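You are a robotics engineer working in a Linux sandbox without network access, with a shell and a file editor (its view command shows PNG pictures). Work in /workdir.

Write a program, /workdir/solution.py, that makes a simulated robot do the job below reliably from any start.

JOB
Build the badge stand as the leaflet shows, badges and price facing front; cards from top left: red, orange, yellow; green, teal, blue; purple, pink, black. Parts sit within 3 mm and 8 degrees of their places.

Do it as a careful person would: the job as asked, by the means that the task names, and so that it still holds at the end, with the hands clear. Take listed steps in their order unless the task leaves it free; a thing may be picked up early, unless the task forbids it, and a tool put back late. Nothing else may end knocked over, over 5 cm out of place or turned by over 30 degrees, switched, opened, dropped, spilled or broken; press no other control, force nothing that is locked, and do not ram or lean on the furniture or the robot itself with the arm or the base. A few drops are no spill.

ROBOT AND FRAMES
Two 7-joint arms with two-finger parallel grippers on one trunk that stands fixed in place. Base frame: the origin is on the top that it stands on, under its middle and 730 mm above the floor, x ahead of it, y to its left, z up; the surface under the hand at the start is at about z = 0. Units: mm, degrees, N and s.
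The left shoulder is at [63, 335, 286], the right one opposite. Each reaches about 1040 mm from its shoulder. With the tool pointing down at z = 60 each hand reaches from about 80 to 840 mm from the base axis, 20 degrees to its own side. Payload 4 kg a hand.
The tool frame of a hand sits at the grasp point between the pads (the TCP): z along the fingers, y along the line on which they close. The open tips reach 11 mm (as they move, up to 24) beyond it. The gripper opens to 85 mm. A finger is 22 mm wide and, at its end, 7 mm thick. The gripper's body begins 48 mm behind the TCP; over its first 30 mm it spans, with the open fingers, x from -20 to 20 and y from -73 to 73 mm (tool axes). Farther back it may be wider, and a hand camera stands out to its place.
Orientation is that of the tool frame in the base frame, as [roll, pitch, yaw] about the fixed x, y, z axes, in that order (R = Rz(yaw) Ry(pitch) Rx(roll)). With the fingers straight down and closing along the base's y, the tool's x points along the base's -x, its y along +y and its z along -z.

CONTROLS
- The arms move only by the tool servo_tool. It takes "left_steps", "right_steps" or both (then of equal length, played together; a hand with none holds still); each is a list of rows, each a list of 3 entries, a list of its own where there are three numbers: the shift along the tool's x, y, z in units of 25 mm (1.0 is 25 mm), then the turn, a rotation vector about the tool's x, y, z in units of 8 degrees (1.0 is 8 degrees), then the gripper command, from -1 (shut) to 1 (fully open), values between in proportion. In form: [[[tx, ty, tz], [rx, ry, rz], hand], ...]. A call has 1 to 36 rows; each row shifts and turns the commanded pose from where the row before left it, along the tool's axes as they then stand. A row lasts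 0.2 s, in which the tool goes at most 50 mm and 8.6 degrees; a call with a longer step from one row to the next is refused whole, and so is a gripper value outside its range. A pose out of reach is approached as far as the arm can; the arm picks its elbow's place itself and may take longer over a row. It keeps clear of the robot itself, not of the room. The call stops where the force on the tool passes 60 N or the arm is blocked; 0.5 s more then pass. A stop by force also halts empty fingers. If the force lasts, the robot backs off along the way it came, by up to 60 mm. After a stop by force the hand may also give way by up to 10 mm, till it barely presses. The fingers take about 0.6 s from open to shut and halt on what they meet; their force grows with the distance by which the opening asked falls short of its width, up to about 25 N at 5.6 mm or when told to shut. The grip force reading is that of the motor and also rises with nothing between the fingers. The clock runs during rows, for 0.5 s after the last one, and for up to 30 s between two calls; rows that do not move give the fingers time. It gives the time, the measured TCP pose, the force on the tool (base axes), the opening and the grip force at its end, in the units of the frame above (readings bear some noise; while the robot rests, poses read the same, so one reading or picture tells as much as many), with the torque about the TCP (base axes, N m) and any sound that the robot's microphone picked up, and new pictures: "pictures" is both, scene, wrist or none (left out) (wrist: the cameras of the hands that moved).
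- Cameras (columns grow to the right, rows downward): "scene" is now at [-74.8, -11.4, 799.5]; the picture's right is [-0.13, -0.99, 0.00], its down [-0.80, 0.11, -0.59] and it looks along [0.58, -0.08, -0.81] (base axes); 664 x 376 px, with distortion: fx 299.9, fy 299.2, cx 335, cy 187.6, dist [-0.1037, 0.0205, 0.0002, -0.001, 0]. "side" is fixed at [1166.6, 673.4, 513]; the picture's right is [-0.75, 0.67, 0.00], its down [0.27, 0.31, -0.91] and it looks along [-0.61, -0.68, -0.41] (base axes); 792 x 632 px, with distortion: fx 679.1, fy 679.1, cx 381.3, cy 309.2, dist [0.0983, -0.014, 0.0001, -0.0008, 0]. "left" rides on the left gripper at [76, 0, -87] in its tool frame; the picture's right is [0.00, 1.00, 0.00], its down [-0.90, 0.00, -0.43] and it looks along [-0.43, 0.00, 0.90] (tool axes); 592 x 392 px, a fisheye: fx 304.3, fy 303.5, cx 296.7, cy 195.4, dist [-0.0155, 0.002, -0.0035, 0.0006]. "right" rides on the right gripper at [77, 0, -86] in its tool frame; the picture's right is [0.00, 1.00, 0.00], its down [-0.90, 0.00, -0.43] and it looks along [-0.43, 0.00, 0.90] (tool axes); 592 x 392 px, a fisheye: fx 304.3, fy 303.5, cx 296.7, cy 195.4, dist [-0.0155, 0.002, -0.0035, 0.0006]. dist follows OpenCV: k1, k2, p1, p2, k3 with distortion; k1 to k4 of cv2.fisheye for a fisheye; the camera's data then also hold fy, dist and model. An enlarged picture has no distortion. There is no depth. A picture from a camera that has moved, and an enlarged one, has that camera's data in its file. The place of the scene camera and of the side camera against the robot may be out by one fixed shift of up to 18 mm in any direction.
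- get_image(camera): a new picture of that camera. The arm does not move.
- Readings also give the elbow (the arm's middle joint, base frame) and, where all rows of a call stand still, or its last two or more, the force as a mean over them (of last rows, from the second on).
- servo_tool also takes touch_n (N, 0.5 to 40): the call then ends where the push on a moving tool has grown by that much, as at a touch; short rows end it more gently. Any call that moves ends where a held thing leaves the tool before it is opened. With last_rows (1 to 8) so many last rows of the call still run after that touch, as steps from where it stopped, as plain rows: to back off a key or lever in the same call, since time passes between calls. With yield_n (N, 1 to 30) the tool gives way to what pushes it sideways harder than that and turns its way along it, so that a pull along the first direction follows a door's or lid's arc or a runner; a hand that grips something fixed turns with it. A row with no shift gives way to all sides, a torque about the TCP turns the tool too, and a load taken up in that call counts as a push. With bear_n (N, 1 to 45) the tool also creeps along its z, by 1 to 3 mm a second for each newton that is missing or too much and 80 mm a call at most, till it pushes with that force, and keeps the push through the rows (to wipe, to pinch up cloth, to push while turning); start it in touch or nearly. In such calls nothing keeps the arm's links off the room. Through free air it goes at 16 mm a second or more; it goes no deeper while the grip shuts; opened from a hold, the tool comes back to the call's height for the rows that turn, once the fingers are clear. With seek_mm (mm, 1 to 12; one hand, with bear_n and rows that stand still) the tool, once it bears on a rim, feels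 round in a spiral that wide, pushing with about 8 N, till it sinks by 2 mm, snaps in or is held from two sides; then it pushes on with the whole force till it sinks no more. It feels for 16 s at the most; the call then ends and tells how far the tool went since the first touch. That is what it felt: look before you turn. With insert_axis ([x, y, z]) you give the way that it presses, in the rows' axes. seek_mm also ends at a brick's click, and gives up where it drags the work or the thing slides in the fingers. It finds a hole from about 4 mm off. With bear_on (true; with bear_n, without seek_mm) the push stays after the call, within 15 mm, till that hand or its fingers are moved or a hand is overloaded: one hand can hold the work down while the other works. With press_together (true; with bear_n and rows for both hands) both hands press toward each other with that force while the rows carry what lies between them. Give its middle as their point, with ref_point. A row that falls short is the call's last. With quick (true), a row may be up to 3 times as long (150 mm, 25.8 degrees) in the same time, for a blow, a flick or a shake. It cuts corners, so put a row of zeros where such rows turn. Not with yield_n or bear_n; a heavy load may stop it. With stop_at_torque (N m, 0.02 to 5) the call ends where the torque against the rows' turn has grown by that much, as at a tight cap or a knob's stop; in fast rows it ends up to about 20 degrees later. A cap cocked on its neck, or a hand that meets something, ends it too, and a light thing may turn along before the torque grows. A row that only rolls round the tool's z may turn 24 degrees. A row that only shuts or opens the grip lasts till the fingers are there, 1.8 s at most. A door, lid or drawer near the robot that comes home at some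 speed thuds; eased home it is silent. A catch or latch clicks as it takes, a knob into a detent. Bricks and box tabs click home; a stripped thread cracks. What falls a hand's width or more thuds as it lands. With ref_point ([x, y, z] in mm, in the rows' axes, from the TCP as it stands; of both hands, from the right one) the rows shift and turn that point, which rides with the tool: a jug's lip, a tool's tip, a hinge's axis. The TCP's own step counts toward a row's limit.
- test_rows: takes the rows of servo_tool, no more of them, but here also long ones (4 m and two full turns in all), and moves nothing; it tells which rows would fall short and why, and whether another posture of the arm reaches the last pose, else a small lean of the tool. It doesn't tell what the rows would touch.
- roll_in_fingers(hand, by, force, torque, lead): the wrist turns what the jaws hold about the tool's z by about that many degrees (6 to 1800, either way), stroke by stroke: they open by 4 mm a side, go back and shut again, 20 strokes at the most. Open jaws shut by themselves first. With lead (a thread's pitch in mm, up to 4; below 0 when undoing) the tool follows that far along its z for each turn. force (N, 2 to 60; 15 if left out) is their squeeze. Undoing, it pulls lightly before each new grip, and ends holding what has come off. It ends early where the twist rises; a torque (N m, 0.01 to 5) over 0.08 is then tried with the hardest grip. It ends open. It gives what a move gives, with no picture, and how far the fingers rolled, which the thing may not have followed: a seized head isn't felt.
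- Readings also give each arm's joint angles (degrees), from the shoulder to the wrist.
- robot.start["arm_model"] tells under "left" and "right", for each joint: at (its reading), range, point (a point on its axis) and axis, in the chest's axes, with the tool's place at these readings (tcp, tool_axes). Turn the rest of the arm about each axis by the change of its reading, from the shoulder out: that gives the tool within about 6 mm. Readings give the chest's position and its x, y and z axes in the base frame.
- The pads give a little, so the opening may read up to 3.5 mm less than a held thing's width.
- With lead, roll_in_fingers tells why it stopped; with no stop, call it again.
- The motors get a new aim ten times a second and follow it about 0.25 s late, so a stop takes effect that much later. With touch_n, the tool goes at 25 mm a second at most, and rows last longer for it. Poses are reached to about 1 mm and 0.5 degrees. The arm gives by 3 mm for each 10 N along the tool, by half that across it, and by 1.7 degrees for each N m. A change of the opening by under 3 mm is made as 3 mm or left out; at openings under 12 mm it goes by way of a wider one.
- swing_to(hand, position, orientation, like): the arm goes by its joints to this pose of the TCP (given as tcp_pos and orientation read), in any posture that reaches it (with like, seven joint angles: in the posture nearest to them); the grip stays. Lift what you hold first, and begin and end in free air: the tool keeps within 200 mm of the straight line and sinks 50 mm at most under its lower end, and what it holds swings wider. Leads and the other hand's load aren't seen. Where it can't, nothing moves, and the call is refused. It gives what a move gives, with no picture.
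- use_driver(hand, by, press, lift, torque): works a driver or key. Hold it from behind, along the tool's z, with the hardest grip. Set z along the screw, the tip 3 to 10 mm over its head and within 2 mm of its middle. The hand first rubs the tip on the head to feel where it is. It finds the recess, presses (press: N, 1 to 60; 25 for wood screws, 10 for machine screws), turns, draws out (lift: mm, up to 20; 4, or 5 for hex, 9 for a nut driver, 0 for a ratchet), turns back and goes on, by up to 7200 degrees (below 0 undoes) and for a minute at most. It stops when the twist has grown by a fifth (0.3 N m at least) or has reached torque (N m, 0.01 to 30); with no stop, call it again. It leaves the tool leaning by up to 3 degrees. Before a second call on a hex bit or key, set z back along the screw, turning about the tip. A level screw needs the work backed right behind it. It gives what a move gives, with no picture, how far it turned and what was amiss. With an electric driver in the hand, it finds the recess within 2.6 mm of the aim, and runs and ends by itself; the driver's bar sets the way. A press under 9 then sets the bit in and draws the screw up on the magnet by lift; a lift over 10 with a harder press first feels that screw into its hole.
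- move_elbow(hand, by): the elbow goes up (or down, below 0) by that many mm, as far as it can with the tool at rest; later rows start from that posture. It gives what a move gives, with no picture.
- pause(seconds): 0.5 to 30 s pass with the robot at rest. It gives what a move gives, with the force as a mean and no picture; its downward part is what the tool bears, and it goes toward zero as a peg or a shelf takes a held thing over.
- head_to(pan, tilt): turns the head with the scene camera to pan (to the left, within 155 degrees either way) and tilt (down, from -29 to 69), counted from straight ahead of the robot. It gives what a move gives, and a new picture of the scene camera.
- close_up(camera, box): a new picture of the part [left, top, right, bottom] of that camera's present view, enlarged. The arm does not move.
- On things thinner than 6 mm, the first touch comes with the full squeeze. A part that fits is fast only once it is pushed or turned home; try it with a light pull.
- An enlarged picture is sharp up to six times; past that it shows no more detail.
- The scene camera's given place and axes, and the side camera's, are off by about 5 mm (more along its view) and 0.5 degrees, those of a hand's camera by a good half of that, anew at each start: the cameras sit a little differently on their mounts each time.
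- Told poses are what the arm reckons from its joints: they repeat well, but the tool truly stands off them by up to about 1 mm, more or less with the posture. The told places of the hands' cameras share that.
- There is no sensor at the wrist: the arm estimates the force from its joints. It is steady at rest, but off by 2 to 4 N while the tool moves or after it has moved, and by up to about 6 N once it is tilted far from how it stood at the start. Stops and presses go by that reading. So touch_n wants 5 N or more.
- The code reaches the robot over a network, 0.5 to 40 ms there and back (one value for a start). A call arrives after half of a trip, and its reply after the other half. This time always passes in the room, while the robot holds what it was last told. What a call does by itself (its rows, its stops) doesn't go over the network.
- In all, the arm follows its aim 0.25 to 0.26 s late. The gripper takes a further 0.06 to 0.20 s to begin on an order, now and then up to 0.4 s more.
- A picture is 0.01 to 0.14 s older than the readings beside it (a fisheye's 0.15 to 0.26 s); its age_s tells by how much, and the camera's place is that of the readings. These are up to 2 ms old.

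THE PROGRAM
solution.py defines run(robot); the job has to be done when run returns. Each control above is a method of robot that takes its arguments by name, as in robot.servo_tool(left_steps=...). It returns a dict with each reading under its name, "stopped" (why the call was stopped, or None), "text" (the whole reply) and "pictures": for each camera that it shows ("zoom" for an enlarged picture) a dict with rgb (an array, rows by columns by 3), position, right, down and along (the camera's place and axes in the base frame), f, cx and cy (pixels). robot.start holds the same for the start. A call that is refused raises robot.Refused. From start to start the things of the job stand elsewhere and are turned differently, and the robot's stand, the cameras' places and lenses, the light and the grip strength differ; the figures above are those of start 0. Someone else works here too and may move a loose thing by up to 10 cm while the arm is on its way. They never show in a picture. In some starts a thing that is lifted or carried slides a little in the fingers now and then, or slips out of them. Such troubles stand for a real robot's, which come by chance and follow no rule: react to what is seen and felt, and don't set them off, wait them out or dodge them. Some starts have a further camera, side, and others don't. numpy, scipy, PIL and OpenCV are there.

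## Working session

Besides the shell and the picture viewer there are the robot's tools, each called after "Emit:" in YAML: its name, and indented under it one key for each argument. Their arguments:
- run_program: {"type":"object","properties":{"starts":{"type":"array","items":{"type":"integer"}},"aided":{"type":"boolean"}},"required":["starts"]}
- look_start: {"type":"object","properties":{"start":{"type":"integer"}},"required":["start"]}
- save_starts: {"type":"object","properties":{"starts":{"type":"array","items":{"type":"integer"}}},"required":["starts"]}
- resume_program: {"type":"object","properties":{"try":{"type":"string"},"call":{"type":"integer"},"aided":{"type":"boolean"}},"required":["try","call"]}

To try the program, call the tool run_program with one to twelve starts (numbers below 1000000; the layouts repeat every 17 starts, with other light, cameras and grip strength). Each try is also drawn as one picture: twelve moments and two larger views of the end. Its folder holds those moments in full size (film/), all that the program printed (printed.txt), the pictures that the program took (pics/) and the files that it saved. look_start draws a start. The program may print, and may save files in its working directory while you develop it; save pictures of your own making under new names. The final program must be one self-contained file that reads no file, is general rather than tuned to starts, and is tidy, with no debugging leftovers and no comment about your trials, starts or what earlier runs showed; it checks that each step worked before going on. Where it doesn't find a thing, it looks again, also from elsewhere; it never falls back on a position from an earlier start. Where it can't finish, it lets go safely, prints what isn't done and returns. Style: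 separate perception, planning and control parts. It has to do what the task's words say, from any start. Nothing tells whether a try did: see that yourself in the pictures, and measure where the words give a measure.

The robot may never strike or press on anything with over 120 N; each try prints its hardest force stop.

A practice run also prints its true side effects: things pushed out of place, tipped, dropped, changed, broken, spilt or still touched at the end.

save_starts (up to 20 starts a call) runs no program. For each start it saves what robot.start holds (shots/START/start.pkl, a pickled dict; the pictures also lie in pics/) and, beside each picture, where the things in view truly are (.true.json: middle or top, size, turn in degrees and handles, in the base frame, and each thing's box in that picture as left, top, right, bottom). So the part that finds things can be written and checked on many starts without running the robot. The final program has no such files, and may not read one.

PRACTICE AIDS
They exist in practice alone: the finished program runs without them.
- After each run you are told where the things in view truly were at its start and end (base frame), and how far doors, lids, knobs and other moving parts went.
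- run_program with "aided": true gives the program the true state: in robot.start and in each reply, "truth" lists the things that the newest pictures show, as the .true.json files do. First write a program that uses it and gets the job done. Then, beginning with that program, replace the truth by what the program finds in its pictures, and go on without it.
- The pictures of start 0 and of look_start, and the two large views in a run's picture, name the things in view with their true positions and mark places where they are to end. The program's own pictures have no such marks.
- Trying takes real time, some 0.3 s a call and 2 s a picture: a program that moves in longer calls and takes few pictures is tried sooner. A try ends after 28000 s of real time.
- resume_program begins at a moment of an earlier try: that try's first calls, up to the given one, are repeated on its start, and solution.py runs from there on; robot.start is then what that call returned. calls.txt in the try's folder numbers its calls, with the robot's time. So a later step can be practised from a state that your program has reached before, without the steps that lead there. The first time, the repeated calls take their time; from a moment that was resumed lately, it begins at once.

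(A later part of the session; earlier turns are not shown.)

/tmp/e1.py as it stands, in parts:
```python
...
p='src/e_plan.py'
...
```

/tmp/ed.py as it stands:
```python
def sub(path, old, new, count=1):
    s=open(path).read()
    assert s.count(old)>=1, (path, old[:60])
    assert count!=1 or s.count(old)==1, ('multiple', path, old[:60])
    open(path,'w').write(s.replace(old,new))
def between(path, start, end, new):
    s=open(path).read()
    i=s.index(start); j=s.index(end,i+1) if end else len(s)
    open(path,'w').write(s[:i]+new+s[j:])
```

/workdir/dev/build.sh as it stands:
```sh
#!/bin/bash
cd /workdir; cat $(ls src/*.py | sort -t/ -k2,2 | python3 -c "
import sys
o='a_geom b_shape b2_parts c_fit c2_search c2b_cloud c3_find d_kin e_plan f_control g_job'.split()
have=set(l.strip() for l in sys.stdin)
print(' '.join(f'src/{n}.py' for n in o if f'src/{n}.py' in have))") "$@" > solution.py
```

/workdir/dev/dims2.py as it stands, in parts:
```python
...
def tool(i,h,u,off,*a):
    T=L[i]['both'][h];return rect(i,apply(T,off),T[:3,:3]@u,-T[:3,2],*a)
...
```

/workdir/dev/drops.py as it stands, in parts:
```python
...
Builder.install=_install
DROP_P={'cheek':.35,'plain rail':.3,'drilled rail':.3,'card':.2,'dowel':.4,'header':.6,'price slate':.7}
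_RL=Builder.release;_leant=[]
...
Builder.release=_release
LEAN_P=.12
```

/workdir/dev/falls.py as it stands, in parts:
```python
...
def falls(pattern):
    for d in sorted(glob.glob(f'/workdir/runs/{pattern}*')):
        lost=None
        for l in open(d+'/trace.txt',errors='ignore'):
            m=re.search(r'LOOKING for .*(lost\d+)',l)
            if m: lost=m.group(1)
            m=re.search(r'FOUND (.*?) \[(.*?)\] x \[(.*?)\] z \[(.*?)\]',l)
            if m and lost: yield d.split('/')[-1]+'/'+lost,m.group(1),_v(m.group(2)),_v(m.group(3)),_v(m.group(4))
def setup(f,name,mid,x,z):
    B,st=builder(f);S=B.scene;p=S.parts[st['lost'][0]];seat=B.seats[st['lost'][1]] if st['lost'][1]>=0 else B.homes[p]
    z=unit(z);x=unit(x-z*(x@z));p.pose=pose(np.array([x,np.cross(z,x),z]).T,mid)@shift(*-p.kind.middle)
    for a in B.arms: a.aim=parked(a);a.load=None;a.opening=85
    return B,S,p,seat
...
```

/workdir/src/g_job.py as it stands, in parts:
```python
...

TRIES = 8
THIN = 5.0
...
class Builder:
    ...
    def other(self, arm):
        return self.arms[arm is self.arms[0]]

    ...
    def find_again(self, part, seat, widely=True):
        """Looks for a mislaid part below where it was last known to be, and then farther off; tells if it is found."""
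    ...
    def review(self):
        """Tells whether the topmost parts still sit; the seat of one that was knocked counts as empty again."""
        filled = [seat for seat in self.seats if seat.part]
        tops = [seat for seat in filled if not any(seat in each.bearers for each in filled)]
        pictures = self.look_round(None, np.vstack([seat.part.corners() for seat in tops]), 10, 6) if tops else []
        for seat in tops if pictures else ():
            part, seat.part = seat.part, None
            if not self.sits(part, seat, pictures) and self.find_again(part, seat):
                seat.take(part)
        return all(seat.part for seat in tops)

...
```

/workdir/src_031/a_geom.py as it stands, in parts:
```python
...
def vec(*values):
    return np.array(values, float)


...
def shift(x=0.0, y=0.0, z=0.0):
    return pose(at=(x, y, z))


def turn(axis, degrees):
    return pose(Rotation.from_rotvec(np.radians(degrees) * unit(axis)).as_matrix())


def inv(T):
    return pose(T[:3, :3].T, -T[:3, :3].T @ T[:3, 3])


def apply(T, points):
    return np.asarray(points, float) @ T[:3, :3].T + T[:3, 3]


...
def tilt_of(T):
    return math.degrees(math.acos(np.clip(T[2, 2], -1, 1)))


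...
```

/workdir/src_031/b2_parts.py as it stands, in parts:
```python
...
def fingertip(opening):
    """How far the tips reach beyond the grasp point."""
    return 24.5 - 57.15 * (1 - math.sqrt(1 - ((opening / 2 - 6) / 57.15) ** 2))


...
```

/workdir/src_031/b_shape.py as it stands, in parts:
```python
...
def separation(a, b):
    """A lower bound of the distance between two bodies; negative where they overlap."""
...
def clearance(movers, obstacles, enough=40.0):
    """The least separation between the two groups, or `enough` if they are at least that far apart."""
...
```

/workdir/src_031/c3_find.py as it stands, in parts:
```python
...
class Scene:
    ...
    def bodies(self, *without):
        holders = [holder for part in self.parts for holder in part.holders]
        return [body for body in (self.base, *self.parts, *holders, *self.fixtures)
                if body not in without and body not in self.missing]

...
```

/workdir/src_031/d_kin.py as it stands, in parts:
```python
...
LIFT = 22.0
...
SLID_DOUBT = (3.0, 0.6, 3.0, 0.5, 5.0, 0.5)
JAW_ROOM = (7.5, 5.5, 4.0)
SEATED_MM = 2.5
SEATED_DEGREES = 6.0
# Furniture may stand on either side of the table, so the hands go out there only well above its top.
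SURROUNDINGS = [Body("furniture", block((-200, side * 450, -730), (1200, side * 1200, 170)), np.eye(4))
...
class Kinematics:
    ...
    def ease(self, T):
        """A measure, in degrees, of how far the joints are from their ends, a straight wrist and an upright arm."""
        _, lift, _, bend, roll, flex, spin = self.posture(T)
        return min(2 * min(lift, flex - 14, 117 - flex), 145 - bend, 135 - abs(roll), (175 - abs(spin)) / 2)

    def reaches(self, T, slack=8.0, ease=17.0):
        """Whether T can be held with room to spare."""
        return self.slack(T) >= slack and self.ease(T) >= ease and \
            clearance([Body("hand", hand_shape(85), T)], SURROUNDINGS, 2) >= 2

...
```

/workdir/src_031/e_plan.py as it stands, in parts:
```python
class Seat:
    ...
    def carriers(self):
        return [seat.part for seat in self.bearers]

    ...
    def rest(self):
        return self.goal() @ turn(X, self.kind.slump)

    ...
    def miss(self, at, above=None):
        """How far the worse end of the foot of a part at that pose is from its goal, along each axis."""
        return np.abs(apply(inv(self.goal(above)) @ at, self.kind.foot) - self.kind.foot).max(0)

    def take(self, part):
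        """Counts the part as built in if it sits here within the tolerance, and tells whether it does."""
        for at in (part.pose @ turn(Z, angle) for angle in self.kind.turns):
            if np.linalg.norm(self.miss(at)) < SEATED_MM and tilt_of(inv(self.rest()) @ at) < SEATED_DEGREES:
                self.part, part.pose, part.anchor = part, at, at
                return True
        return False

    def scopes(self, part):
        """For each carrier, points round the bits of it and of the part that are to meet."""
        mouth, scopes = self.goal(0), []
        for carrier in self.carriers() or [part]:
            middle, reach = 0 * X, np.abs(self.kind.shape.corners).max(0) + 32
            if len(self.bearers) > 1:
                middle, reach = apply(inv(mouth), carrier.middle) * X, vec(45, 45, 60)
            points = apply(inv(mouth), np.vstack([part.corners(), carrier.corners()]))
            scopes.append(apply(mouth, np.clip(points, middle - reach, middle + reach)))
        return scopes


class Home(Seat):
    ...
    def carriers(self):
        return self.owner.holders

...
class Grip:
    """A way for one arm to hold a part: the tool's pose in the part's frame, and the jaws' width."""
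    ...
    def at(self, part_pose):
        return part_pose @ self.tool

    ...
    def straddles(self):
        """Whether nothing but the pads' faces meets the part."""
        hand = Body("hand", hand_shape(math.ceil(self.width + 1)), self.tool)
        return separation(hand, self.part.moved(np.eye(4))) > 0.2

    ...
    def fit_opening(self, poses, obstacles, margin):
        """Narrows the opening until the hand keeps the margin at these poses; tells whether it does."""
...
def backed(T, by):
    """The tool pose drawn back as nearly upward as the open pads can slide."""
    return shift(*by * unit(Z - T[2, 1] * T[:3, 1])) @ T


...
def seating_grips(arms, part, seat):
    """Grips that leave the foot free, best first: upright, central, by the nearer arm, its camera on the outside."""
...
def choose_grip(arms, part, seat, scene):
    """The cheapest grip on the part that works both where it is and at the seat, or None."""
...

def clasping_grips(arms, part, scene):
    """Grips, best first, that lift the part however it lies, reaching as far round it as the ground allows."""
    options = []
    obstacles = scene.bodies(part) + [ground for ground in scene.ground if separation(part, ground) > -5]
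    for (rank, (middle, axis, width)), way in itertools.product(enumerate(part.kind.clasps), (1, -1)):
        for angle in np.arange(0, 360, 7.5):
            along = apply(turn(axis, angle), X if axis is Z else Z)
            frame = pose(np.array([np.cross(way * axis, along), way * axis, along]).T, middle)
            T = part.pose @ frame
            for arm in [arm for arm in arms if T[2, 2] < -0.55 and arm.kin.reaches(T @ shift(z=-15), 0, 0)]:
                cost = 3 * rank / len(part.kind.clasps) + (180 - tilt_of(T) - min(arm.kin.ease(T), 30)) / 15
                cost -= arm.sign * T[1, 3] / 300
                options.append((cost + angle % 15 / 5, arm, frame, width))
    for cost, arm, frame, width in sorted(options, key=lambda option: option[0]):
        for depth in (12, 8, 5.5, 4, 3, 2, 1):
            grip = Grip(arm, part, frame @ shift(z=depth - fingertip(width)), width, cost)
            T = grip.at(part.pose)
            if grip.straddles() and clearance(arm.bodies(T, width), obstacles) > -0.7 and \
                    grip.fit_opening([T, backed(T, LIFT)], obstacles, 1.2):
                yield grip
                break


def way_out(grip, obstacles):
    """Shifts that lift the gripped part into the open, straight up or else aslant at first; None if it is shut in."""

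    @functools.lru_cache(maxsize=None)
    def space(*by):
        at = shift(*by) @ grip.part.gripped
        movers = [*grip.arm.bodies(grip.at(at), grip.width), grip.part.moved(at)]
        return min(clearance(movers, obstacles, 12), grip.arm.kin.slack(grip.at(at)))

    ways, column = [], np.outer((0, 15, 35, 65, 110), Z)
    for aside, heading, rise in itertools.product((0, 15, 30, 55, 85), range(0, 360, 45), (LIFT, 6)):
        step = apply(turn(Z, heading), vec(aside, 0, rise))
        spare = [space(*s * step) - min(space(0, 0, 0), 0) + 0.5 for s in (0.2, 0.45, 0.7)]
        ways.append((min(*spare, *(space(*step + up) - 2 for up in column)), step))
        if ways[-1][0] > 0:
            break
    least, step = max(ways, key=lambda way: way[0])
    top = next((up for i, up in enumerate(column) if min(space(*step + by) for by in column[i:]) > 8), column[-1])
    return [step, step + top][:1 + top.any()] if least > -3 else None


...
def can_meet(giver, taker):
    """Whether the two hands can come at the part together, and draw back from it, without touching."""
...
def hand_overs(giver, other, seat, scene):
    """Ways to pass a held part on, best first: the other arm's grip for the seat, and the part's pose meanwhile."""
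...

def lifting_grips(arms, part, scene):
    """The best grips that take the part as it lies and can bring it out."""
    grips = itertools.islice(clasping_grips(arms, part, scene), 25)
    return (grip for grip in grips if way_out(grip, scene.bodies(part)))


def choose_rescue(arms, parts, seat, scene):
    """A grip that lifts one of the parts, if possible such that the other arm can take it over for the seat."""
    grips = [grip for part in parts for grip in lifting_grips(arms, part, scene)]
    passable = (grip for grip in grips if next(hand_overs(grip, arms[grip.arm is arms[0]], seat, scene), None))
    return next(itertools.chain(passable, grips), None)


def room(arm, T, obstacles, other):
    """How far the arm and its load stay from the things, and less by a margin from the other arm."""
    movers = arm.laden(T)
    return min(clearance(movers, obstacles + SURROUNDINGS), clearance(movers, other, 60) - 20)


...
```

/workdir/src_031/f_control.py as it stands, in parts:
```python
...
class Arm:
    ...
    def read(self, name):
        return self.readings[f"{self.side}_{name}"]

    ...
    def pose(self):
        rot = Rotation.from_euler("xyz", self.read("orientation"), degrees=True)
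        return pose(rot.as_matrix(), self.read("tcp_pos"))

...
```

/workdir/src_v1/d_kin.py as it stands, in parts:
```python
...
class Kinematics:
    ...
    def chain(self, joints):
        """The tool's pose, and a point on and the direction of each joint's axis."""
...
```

```bash
cd /workdir && for s in 75 77 81 82 85 78 79; do echo "== $s"; grep -E "TROUBLE in (pick|reach)|LOOKING|FOUND|UNSEEN|wayup|SITS False|RESCUE|HANDED|SHOVE" runs/032_start$s/trace.txt | cut -c1-150; done; cat dev/snap.py; sed -n 1,60p dev/falls.py
```

```text
== 75
[433 t=774] TROUBLE in pick Mislaid the header is not where it was
[433 t=774]  LOOKING for header [ 575.73 -322.52   10.18] lost433
[459 t=862]   wayup True [ 641.12 -261.25   30.25] y [ 0.01  1.   -0.  ] z [0. 0. 1.]
[459 t=862]  FOUND header [ 641.12 -261.25   30.25] x [ 1.   -0.01 -0.  ] z [0. 0. 1.] 
[530 t=990]   SITS False price slate [ 0.07  1.88  8.44 -1.94  0.08  0.01]
[530 t=990]  LOOKING for price slate [644.3   14.69  28.22] lost530
[559 t=1084]   wayup True [644.48  13.92  35.93] y [-1.  -0.  -0.1] z [-0.1  0.   1. ]
[559 t=1084]  FOUND price slate [644.48  13.92  35.93] x [-0.  1. -0.] z [-0.1  0.   1. ] 
== 77
[142 t=300] TROUBLE in pick Mislaid the plain rail is not where it was
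[142 t=300]  LOOKING for plain rail [ 576.04 -267.76    9.17] lost142
[168 t=390]   wayup True [ 639.97 -266.88   19.92] y [-0. -1. -0.] z [-0. -0.  1.]
[168 t=390]  FOUND plain rail [ 639.97 -266.88   19.92] x [-1.  0. -0.] z [-0. -0.  1.] 
== 81
[168 t=334] TROUBLE in pick Mislaid the drilled rail is not where it was
[168 t=334]  LOOKING for drilled rail [ 574.7  -210.06    8.31] lost168
[202 t=450]   wayup True [ 551.84 -133.1    19.67] y [ 0.03 -1.   -0.01] z [ 0.   -0.01  1.  ]
[202 t=450]  FOUND drilled rail [ 551.84 -133.1    19.67] x [-1.   -0.03  0.  ] z [ 0.   -0.01  1.  ] 
== 82
[97 t=256] TROUBLE in pick Mislaid the plain rail is not where it was
[97 t=256]  LOOKING for plain rail [ 568.61 -153.93    9.48] lost97
[128 t=370]   wayup True [ 515.27 -142.46   19.58] y [ 0.01 -1.   -0.  ] z [-0. -0.  1.]
[128 t=370]  FOUND plain rail [ 515.27 -142.46   19.58] x [-1.   -0.01 -0.  ] z [-0. -0.  1.] 
== 85
[126 t=282] TROUBLE in pick Mislaid the plain rail is not where it was
[126 t=282]  LOOKING for plain rail [ 576.33 -267.33    8.82] lost126
[152 t=370]   wayup True [ 635.06 -272.15   19.64] y [ 0.02 -1.    0.01] z [-0.    0.01  1.  ]
[152 t=370]  FOUND plain rail [ 635.06 -272.15   19.64] x [-1.   -0.02 -0.  ] z [-0.    0.01  1.  ] 
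== 78
[326 t=576] TROUBLE in pick Dropped the purple card slipped out of the fingers
[326 t=576]  LOOKING for purple card [459.86 219.74  22.4 ] lost326
[358 t=663]   wayup True [461.98 218.71  43.97] y [-1.   -0.    0.06] z [0.06 0.   1.  ]
[358 t=663]  FOUND purple card [461.98 218.71  43.97] x [-0.  1. -0.] z [0.06 0.   1.  ] 
[429 t=792] TROUBLE in reach Dropped the dowel slipped out of the fingers
[429 t=792]  LOOKING for dowel [645.11 150.11 215.55] lost429
[456 t=872]   wayup True [627.82 133.06  54.47] y [ 0.8 -0.6 -0. ] z [-0.35 -0.47  0.81]
[456 t=872]  FOUND dowel [627.82 133.06  54.47] x [-0.49 -0.65 -0.58] z [-0.35 -0.47  0.81] 
== 79
[231 t=418] TROUBLE in pick Dropped the orange card slipped out of the fingers
[231 t=418]  LOOKING for orange card [659.59 220.23  23.51] lost231
[259 t=490]   wayup True [661.17 221.22  44.05] y [-1.   -0.    0.06] z [0.06 0.   1.  ]
[259 t=490]  FOUND orange card [661.17 221.22  44.05] x [-0.  1. -0.] z [0.06 0.   1.  ] 
import sys,time;sys.path.insert(0,'/workdir/dev');from rec import *
def builder(f):
    st=pickle.load(open('/workdir/runs/'+f+'.pkl','rb'))
    class R: start=st['start']
    B=Builder(R());B.arms[0].readings.update(st['readings']);B.scene=scene_of(st['scene']);B.steps=leaflet_steps(B.scene.base)
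    for p,q in zip(B.scene.parts,st['scene']['parts']): p.anchor=q[5]
    for x,i in zip(B.seats,st['seats']): x.part=None if i is None else B.scene.parts[i]
    for a,(aim,op,m) in zip(B.arms,st['arms']): a.aim,a.opening,a.mount.pose=aim,op,m
    for p,T in zip(B.scene.parts,st.get('homes') or [p.pose for p in B.scene.parts]):
        at,p.pose=p.pose,T;B.homes[p]=Home(p);p.pose=at
    return B,st
import sys,re,time;sys.path.insert(0,'/workdir/dev');from snap import *
import itertools
def _v(s): return np.array([float(x) for x in s.split()])
def falls(pattern):
    for d in sorted(glob.glob(f'/workdir/runs/{pattern}*')):
        lost=None
        for l in open(d+'/trace.txt',errors='ignore'):
            m=re.search(r'LOOKING for .*(lost\d+)',l)
            if m: lost=m.group(1)
            m=re.search(r'FOUND (.*?) \[(.*?)\] x \[(.*?)\] z \[(.*?)\]',l)
            if m and lost: yield d.split('/')[-1]+'/'+lost,m.group(1),_v(m.group(2)),_v(m.group(3)),_v(m.group(4))
def setup(f,name,mid,x,z):
    B,st=builder(f);S=B.scene;p=S.parts[st['lost'][0]];seat=B.seats[st['lost'][1]] if st['lost'][1]>=0 else B.homes[p]
    z=unit(z);x=unit(x-z*(x@z));p.pose=pose(np.array([x,np.cross(z,x),z]).T,mid)@shift(*-p.kind.middle)
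    for a in B.arms: a.aim=parked(a);a.load=None;a.opening=85
    return B,S,p,seat
if __name__=='__main__':
    for c in falls(sys.argv[1]):
        if len(sys.argv)>2 and not any(k in c[0]+c[1] for k in sys.argv[2].split(',')): continue
        B,S,p,seat=setup(*c);t=time.time()
        if not S.base.covers(p.corners(),-10).any() and '-a' not in sys.argv: continue
        d=choose_grip(B.arms,p,seat,S);gr=d or choose_rescue(B.arms,[p],seat,S)
        h=gr and not d and next(hand_overs(gr,B.other(gr.arm),seat,S),None)
        print(c[0],c[1],c[2].round(),'z',c[4],'built',sum(bool(s.part) for s in B.seats),'|','DIRECT' if d else 'NONE' if not gr else f'w{gr.width} o{gr.opening} tip{apply(gr.tool,Z*fingertip(gr.width)).round()} lean{180-tilt_of(gr.at(p.pose)):.0f} pass{bool(h)}',f'{time.time()-t:.0f}s',flush=True)
```

```bash
cd /workdir && cat dev/rec.py | head -30; cat > dev/falls2.py <<'E'
import sys;sys.path.insert(0,'/workdir/dev');from falls import *
seen=set()
for pat in sys.argv[1].split(','):
  for c in falls(pat):
    key=(c[0].split('/')[0],c[1],tuple((c[2]/6).round()))
    if key in seen: continue
    seen.add(key)
    try: B,S,p,seat=setup(*c)
    except Exception as e: continue
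    if not all(seat.carriers()): continue
    t=time.time()
    d=choose_grip(B.arms,p,seat,S)
    if d: continue
    gr=choose_rescue(B.arms,[p],seat,S)
    h=gr and next(hand_overs(gr,B.other(gr.arm),seat,S),None)
    print(c[0],c[1],c[2].round(),'z',c[4],'|','NONE' if not gr else f'w{gr.width} tip{apply(gr.tool,Z*fingertip(gr.width)).round()} lean{180-tilt_of(gr.at(p.pose)):.0f} pass{bool(h)}',f'#{time.time()-t:.0f}s',flush=True)
E
dev/build.sh; (time python3 dev/falls2.py 02,03 > /tmp/before.txt) 2>&1 | tail -4; wc -l /tmp/before.txt; grep -c NONE /tmp/before.txt; grep passFalse /tmp/before.txt
```

```text
import pickle,sys,glob,numpy as np
sys.path.insert(0,'/workdir/dev');from refit import *
def scene_of(st):
    K={k.name:k for k in KIT};S=Scene.__new__(Scene);S.base=Part(BASE,st['base']);S.mistaken=[];S.parts=[];S.missing=set()
    S.mat=boxed('mat',*st['mat']);S.ground=[S.mat,Body('table',block((-200,-1000,-40),(1200,1000,0)),np.eye(4))]
    S.fixtures=[Part(LEAFLET,T) for T in st['fixtures']]
    for k,n,T,hs,tint,por in st['parts']:
        p=Part(K[k],T);p.name,p.tint=n,tint;p.colour=None if tint is None else tint*vec(185,170,145)
        for h,H in zip(p.holders,hs): h.pose=H
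        S.parts.append(p)
    for p,c in zip(S.parts,st.get('colours',())): p.colour=c
    return S
def load_rec(f):
    st=pickle.load(open(f,'rb'));S=scene_of(st['scene']);pics=[]
    for p in st['pics']:
        q=Picture(p['data'],Body('m',None,p['mount']),[boxed('screen',b,T) for b,T in p['screens']]);q.stance.pose=p['stance'];pics.append(q)
    return S,S.parts[st['part']],pics,st
def recs(run): return sorted(glob.glob(f'/workdir/runs/{run}/rec*.pkl'),key=lambda f:int(f.split('rec')[-1][:-4]))

real	4m0.814s
user	4m0.444s
sys	0m0.224s
44 /tmp/before.txt
12
021_start54/lost808 dowel [607. 185.  16.] z [ 1.   -0.02  0.  ] | w12 tip[ 6.  0. 82.] lean0 passFalse #8s
022_start56/lost1142 dowel [507. 157.  15.] z [-1.   -0.01  0.  ] | w12 tip[ 2.  0. 96.] lean15 passFalse #10s
022_start56/lost1573 price slate [653. 186.  33.] z [ 0.   -0.29  0.96] | w3 tip[-3.  0.  4.] lean2 passFalse #1s
022_start56/lost1676 price slate [676.  22.  10.] z [-1.    0.01  0.01] | w70 tip[ 0.  1. 16.] lean1 passFalse #3s
022_start57/lost792 price slate [677. 322.  17.] z [ 0.9   0.03 -0.43] | w70 tip[ 0. -5. 19.] lean4 passFalse #1s
022_start60/lost353 yellow card [498. 223.  42.] z [0.42 0.   0.91] | w56 tip[ 0. -6. 25.] lean5 passFalse #16s
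022_start62/lost752 price slate [655. 189.  34.] z [-0.   -0.32  0.95] | w3 tip[-3.  0.  4.] lean4 passFalse #1s
```

```bash
cd /workdir && python3 - <<'E'
import sys
sys.path.insert(0,'/workdir/dev')
from ed import *
between('src/e_plan.py','def clasping_grips','def way_out','''def clasping_grips(arms, part, scene):
    """Grips, best first, that lift the part however it lies, reaching as far round it as there is room."""
    options, given = [], set()
    obstacles = scene.bodies(part) + [ground for ground in scene.ground if separation(part, ground) > -5]
    for (rank, (middle, axis, width)), way in itertools.product(enumerate(part.kind.clasps), (1, -1)):
        for angle in np.arange(0, 360, 7.5):
            along = apply(turn(axis, angle), X if axis is Z else Z)
            frame = pose(np.array([np.cross(way * axis, along), way * axis, along]).T, middle)
            T = part.pose @ frame
            for arm in [arm for arm in arms if T[2, 2] < -0.55 and arm.kin.reaches(T @ shift(z=-15), 0, 0)]:
                cost = 3 * rank / len(part.kind.clasps) + (180 - tilt_of(T) - min(arm.kin.ease(T), 30)) / 15
                cost += angle % 15 / 5 - arm.sign * T[1, 3] / 300
                options += [((arm, rank, way, angle), Grip(arm, part, frame @ shift(z=bite - fingertip(width)), width,
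                                                           cost + risk)) for bite, risk in BITE_RISKS.items()]
    for approach, grip in sorted(options, key=lambda option: option[1].cost):
        T = grip.at(part.pose)
        if approach not in given and grip.straddles() and \\
                clearance(grip.arm.bodies(T, grip.width), obstacles) > -0.7 and \\
                grip.fit_opening([T, backed(T, LIFT)], obstacles, 1.2):
            given.add(approach)
            yield grip


''')
sub('src/e_plan.py','''JAW_ROOM = (7.5, 5.5, 4.0)
''','''JAW_ROOM = (7.5, 5.5, 4.0)
BITE_RISKS = {12: 0, 8: 0, 5.5: 0.1, 4: 0.3, 3: 0.6, 2: 2.0, 1: 3.0}
''')
between('src/e_plan.py','def lifting_grips','def room(','''def lifting_grips(arms, part, scene, count=25, wanted=lambda grip: True):
    """Of the best grips that take the part as it lies, those that are wanted and can bring it out."""
    grips = filter(wanted, itertools.islice(clasping_grips(arms, part, scene), count))
    return (grip for grip in grips if way_out(grip, scene.bodies(part)))


def choose_rescue(arms, parts, seat, scene):
    """A grip that lifts one of the parts, if possible such that the other arm can take it over for the seat."""

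    def passable(grip):
        return any(hand_overs(grip, arms[grip.arm is arms[0]], seat, scene))

    return next((grip for wish in ((90, passable), ()) for part in parts
                 for grip in lifting_grips(arms, part, scene, *wish)), None)


''')
E
dev/build.sh; (time python3 dev/falls2.py 02,03 > /tmp/after.txt) 2>&1 | tail -4; python3 - <<'E'
a=open('/tmp/before.txt').read().splitlines();b=open('/tmp/after.txt').read().splitlines()
for x,y in zip(a,b):
    if x.split('#')[0]!=y.split('#')[0]: print(x,'=>',y.split('|')[1])
print(max(int(y.split('#')[1][:-1]) for y in b))
E
grep NONE /tmp/after.txt; grep start86 /tmp/after.txt
```

```text
real	0m0.918s
user	0m1.006s
sys	0m0.076sTraceback (most recent call last):
  File "<stdin>", line 28, in <module>
  File "/workdir/dev/ed.py", line 3, in sub
    assert s.count(old)>=1, (path, old[:60])
           ^^^^^^^^^^^^^^^
AssertionError: ('src/e_plan.py', 'JAW_ROOM = (7.5, 5.5, 4.0)\n')
Traceback (most recent call last):
  File "<stdin>", line 4, in <module>
ValueError: max() iterable argument is empty
```

```bash
cd /workdir && python3 - <<'E'
import sys
sys.path.insert(0,'/workdir/dev')
from ed import *
sub('src/d_kin.py','''JAW_ROOM = (7.5, 5.5, 4.0)
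''','''JAW_ROOM = (7.5, 5.5, 4.0)
BITE_RISKS = {12: 0, 8: 0, 5.5: 0.1, 4: 0.3, 3: 0.6, 2: 2.0, 1: 3.0}
''')
between('src/e_plan.py','def lifting_grips','def room(','''def lifting_grips(arms, part, scene, count=25, wanted=lambda grip: True):
    """Of the best grips that take the part as it lies, those that are wanted and can bring it out."""
    grips = filter(wanted, itertools.islice(clasping_grips(arms, part, scene), count))
    return (grip for grip in grips if way_out(grip, scene.bodies(part)))


def choose_rescue(arms, parts, seat, scene):
    """A grip that lifts one of the parts, if possible such that the other arm can take it over for the seat."""

    def passable(grip):
        return any(hand_overs(grip, arms[grip.arm is arms[0]], seat, scene))

    return next((grip for wish in ((90, passable), ()) for part in parts
                 for grip in lifting_grips(arms, part, scene, *wish)), None)


''')
E
dev/build.sh; (time python3 dev/falls2.py 02,03 > /tmp/after.txt) 2>&1 | tail -4; cat > dev/cmp.py <<'E'
a=open('/tmp/before.txt').read().splitlines();b=open('/tmp/after.txt').read().splitlines()
for x,y in zip(a,b):
    if x.split('#')[0]!=y.split('#')[0]: print(x,'=>',y.split('|')[1])
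print(max(int(y.split('#')[1][:-1]) for y in b))
E
python3 dev/cmp.py; grep NONE /tmp/after.txt; grep start86 /tmp/after.txt
```

```text
real	5m39.771s
user	5m39.631s
sys	0m0.184s
020_start54/lost768 dowel [519. 189.  15.] z [ 1. -0.  0.] | w12 tip[ 2.  0. 23.] lean15 passTrue #10s =>  w12 tip[ 4.  0. 23.] lean8 passTrue #5s
021_start54/lost768 dowel [515. 189.  16.] z [ 1. -0.  0.] | w12 tip[ 1.  0. 27.] lean15 passTrue #11s =>  w12 tip[ 3.  0. 23.] lean15 passTrue #4s
022_start56/lost1142 dowel [507. 157.  15.] z [-1.   -0.01  0.  ] | w12 tip[ 2.  0. 96.] lean15 passFalse #10s =>  w12 tip[ 4.  0. 96.] lean8 passFalse #17s
022_start58/lost573 black card [641. 321.  33.] z [0.91 0.   0.41] | w56 tip[ 0. -1. 58.] lean9 passTrue #3s =>  w56 tip[ 0. -8.  3.] lean9 passTrue #3s
022_start62/lost496 black card [640. 320.  33.] z [0.91 0.   0.41] | w56 tip[ 0. -1. 58.] lean9 passTrue #4s =>  w56 tip[ 0. -8.  3.] lean9 passTrue #4s
26
020_start54/lost726 dowel [527. 176.  15.] z [0.95 0.32 0.  ] | NONE #25s
021_start54/lost726 dowel [527. 176.  15.] z [0.95 0.32 0.  ] | NONE #20s
022_start56/lost902 dowel [679. 242.  16.] z [0.12 0.99 0.  ] | NONE #26s
022_start56/lost975 dowel [575. 165.  15.] z [-1.    0.09  0.  ] | NONE #20s
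022_start56/lost1033 dowel [605. 165.  15.] z [-1.    0.07  0.  ] | NONE #20s
022_start56/lost1084 dowel [571. 163.  15.] z [-1.    0.04  0.  ] | NONE #16s
022_start59/lost673 dowel [ 402. -230.    4.] z [-0.02 -1.    0.  ] | NONE #22s
022_start60/lost574 purple card [331. 113.  47.] z [ 0.53 -0.03 -0.85] | NONE #8s
022_start61/lost403 teal card [523.  11.  29.] z [ 0.04  1.   -0.  ] | NONE #12s
022_start62/lost800 price slate [366.  41.  30.] z [ 0.55 -0.07 -0.83] | NONE #6s
022_start63/lost479 dowel [541. 186.  16.] z [-1.   -0.08  0.  ] | NONE #17s
023_start61/lost403 teal card [524.  11.  30.] z [ 0.04  1.   -0.  ] | NONE #10s
```

```bash
cd /workdir && python3 dev/falls2.py 032 2>&1 | tail; cat > /tmp/t.py <<'E'
import sys;sys.path.insert(0,'/workdir/dev');from falls import *
c=[c for c in falls('032_start86') if 'lost359' in c[0]][0]
B,S,p,seat=setup(*c)
for g in itertools.islice(clasping_grips(B.arms,p,S),60):
    o=B.other(g.arm)
    print(g.arm.side,g.width,apply(g.tool,Z*fingertip(g.width)).round(),g.tool[:3,2].round(2),round(g.cost,1),any(can_meet(g,t) for t in seating_grips([o],p,seat)),any(hand_overs(g,o,seat,S)))
E
python3 /tmp/t.py
```

```text
032_start86/lost359 blue card [537. 320.  41.] z [0.76 0.   0.65] | w56 tip[  0. -12.  35.] lean41 passTrue #4s
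032_start86/lost414 blue card [581. 238.  25.] z [-0.01 -1.   -0.  ] | w56 tip[  0. -12.  12.] lean7 passTrue #2s
032_start86/lost816 teal card [564.  16. 118.] z [ 0.1  -0.    0.99] | NONE #9s
left 56 [ 0. -8. 27.] [ 0.   -0.71 -0.71] -2.6 False False
left 56 [ 0. -8. 17.] [ 0.   -0.71 -0.71] -2.4 False False
left 56 [ 0. -8. 37.] [ 0.   -0.71 -0.71] -2.3 False False
left 56 [ 0. -8.  4.] [ 0.   -0.71 -0.71] -2.1 False False
left 56 [ 0. -8. 50.] [ 0.   -0.71 -0.71] -1.9 False False
left 56 [ 0. -2. 32.] [ 0.   -0.5  -0.87] -1.3 False False
left 56 [  0. -10.  28.] [ 0.   -0.79 -0.61] -1.2 False False
left 56 [ 0. -3. 40.] [ 0.   -0.5  -0.87] -1.2 False False
left 56 [ 0. -6.  2.] [ 0.   -0.5  -0.87] -1.1 False False
left 56 [  0. -10.  29.] [ 0.   -0.87 -0.5 ] -1.0 True False
left 56 [  0. -10.  18.] [ 0.   -0.79 -0.61] -1.0 False False
left 56 [  0. -10.  39.] [ 0.   -0.87 -0.5 ] -1.0 False False
left 56 [  0. -10.  52.] [ 0.   -0.87 -0.5 ] -1.0 False False
left 56 [ 0. -6. 48.] [ 0.   -0.5  -0.87] -0.9 False False
left 56 [  0. -10.  38.] [ 0.   -0.79 -0.61] -0.9 False False
left 56 [  0. -10.   5.] [ 0.   -0.79 -0.61] -0.7 True False
left 56 [  0. -10.  19.] [ 0.   -0.87 -0.5 ] -0.6 True False
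left 56 [ 0. -7. 25.] [ 0.   -0.61 -0.79] -0.6 False False
left 56 [  0. -10.  51.] [ 0.   -0.79 -0.61] -0.5 False False
left 56 [ 0. -7. 15.] [ 0.   -0.61 -0.79] -0.4 False False
left 56 [ 0. -7. 35.] [ 0.   -0.61 -0.79] -0.3 False False
left 56 [ 0. -8. -3.] [ 0.   -0.71 -0.71] -0.1 False False
left 56 [ 0. -7.  2.] [ 0.   -0.61 -0.79] -0.1 False False
left 56 [ 0. -1. 41.] [ 0.   -0.26 -0.97] 0.0 False False
left 56 [ 0. -7.  8.] [ 0.   -0.87 -0.5 ] 0.0 True False
left 56 [ 0. -8. 57.] [ 0.   -0.71 -0.71] 0.1 False False
left 56 [ 0. -3. 46.] [ 0.   -0.26 -0.97] 0.1 False False
left 56 [ 0. -7. 48.] [ 0.   -0.61 -0.79] 0.1 False False
left 56 [  0. -10.  59.] [ 0.   -0.87 -0.5 ] 0.9 False False
left 56 [ 0. -4. -2.] [ 0.   -0.5  -0.87] 0.9 False False
left 56 [ 0. -2. 41.] [ 0.   -0.38 -0.92] 1.0 False False
left 56 [ 0. -5. 47.] [ 0.   -0.38 -0.92] 1.1 False False
left 56 [ 0. -6. 55.] [ 0.   -0.5  -0.87] 1.1 False False
left 56 [  0. -10.  -2.] [ 0.   -0.79 -0.61] 1.5 True False
left 56 [  0. -10.  58.] [ 0.   -0.79 -0.61] 1.5 False False
left 56 [ 0. -5. -1.] [ 0.   -0.61 -0.79] 1.9 False False
right 56 [  0. -12.  35.] [ 0. -1.  0.] 1.9 True True
right 56 [  0. -12.  35.] [ 0. -1.  0.] 1.9 True True
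left 56 [ 0. -3. 53.] [ 0.   -0.26 -0.97] 2.1 False False
left 56 [ 0. -7. 55.] [ 0.   -0.61 -0.79] 2.1 False False
right 56 [  0. -12.  45.] [ 0. -1.  0.] 2.3 True True
right 56 [  0. -12.  45.] [ 0. -1.  0.] 2.3 True True
right 56 [  0. -12.  58.] [ 0. -1.  0.] 2.6 True True
right 56 [  0. -12.  58.] [ 0. -1.  0.] 2.6 True True
right 56 [  0. -12.  33.] [ 0.   -0.99 -0.13] 2.9 True True
right 56 [  0. -12.  33.] [ 0.   -0.99 -0.13] 2.9 True True
left 56 [ 0. -5. 54.] [ 0.   -0.38 -0.92] 3.1 False False
right 56 [  0. -12.  23.] [ 0.   -0.99 -0.13] 3.1 True True
right 56 [  0. -12.  23.] [ 0.   -0.99 -0.13] 3.1 True True
right 56 [  0. -12.  48.] [ 0.   -0.97  0.26] 3.3 True True
right 56 [  0. -12.  43.] [ 0.   -0.99 -0.13] 3.3 True True
right 56 [  0. -12.  48.] [ 0.   -0.97  0.26] 3.3 True True
right 56 [  0. -12.  43.] [ 0.   -0.99 -0.13] 3.3 True True
right 56 [  0. -12.  61.] [ 0.   -0.97  0.26] 3.6 True True
right 56 [  0. -12.  61.] [ 0.   -0.97  0.26] 3.6 True True
right 56 [  0. -12.  47.] [ 0.   -0.99  0.13] 4.3 True True
right 56 [  0. -12.  47.] [ 0.   -0.99  0.13] 4.3 True True
right 56 [  0. -12.  60.] [ 0.   -0.99  0.13] 4.6 True True
right 56 [  0. -12.  60.] [ 0.   -0.99  0.13] 4.6 True True
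right 56 [  0. -12.  65.] [ 0. -1.  0.] 4.6 True True
```

```bash
cd /workdir && python3 - <<'E'
import sys
sys.path.insert(0,'/workdir/dev')
from ed import *
between('src/e_plan.py','def choose_rescue','def room(','''def choose_rescue(arms, parts, seat, scene):
    """A grip that lifts one of the parts, if possible such that the other arm can take it over for the seat.

    The more tries have failed, the more a sure grip counts for.
    """

    def passable(grip):
        return any(hand_overs(grip, arms[grip.arm is arms[0]], seat, scene))

    choices = [lifting_grips(arms, part, scene, 90 // (1 + len(part.foiled)) ** 2, passable) for part in parts]
    choices += [lifting_grips(arms, part, scene) for part in parts]
    return next(itertools.chain(*choices), None)


''')
between('src/e_plan.py','    def take(self, part):','    def scopes','''    def take(self, part, tolerance=FRESHLY_SEATED):
        """Counts the part as built in if it sits here within the tolerance, and tells whether it does."""
        for at in (part.pose @ turn(Z, angle) for angle in self.kind.turns):
            if (vec(np.linalg.norm(self.miss(at)), tilt_of(inv(self.rest()) @ at)) < tolerance).all():
                self.part, part.pose, part.anchor = part, at, at
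                return True
        return False

''')
sub('src/d_kin.py','''SEATED_MM = 2.5
SEATED_DEGREES = 6.0
''','''FRESHLY_SEATED = (2.5, 6.0)
STILL_SEATED = (3.0, 8.0)
''')
sub('src/g_job.py','''and self.find_again(part, seat):
                seat.take(part)
        return all''','''and self.find_again(part, seat):
                seat.take(part, STILL_SEATED)
        return all''')
sub('src/g_job.py','TRIES = 8','TRIES = 12')
sub('dev/drops.py',"DROP_P={'cheek':.35,'plain rail':.3,'drilled rail':.3,'card':.2,'dowel':.4,'header':.6,'price slate':.7}","DROP_P={'cheek':.25,'plain rail':.25,'drilled rail':.25,'card':.18,'dowel':.3,'header':.4,'price slate':.4}")
sub('dev/drops.py',"LEAN_P=.12","LEAN_P=.04")
E
grep -n "SEATED" src/*.py; dev/build.sh; python3 dev/falls2.py 032; dev/build.sh dev/trace.py dev/drops.py; python3 -c "import solution"
```

```text
src/d_kin.py:17:FRESHLY_SEATED = (2.5, 6.0)
src/d_kin.py:18:STILL_SEATED = (3.0, 8.0)
src/e_plan.py:38:    def take(self, part, tolerance=FRESHLY_SEATED):
src/g_job.py:227:                seat.take(part, STILL_SEATED)
032_start86/lost359 blue card [537. 320.  41.] z [0.76 0.   0.65] | w56 tip[  0. -12.  35.] lean41 passTrue #5s
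032_start86/lost414 blue card [581. 238.  25.] z [-0.01 -1.   -0.  ] | w56 tip[  0. -12.  12.] lean7 passTrue #2s
032_start86/lost816 teal card [564.  16. 118.] z [ 0.1  -0.    0.99] | NONE #9s
```

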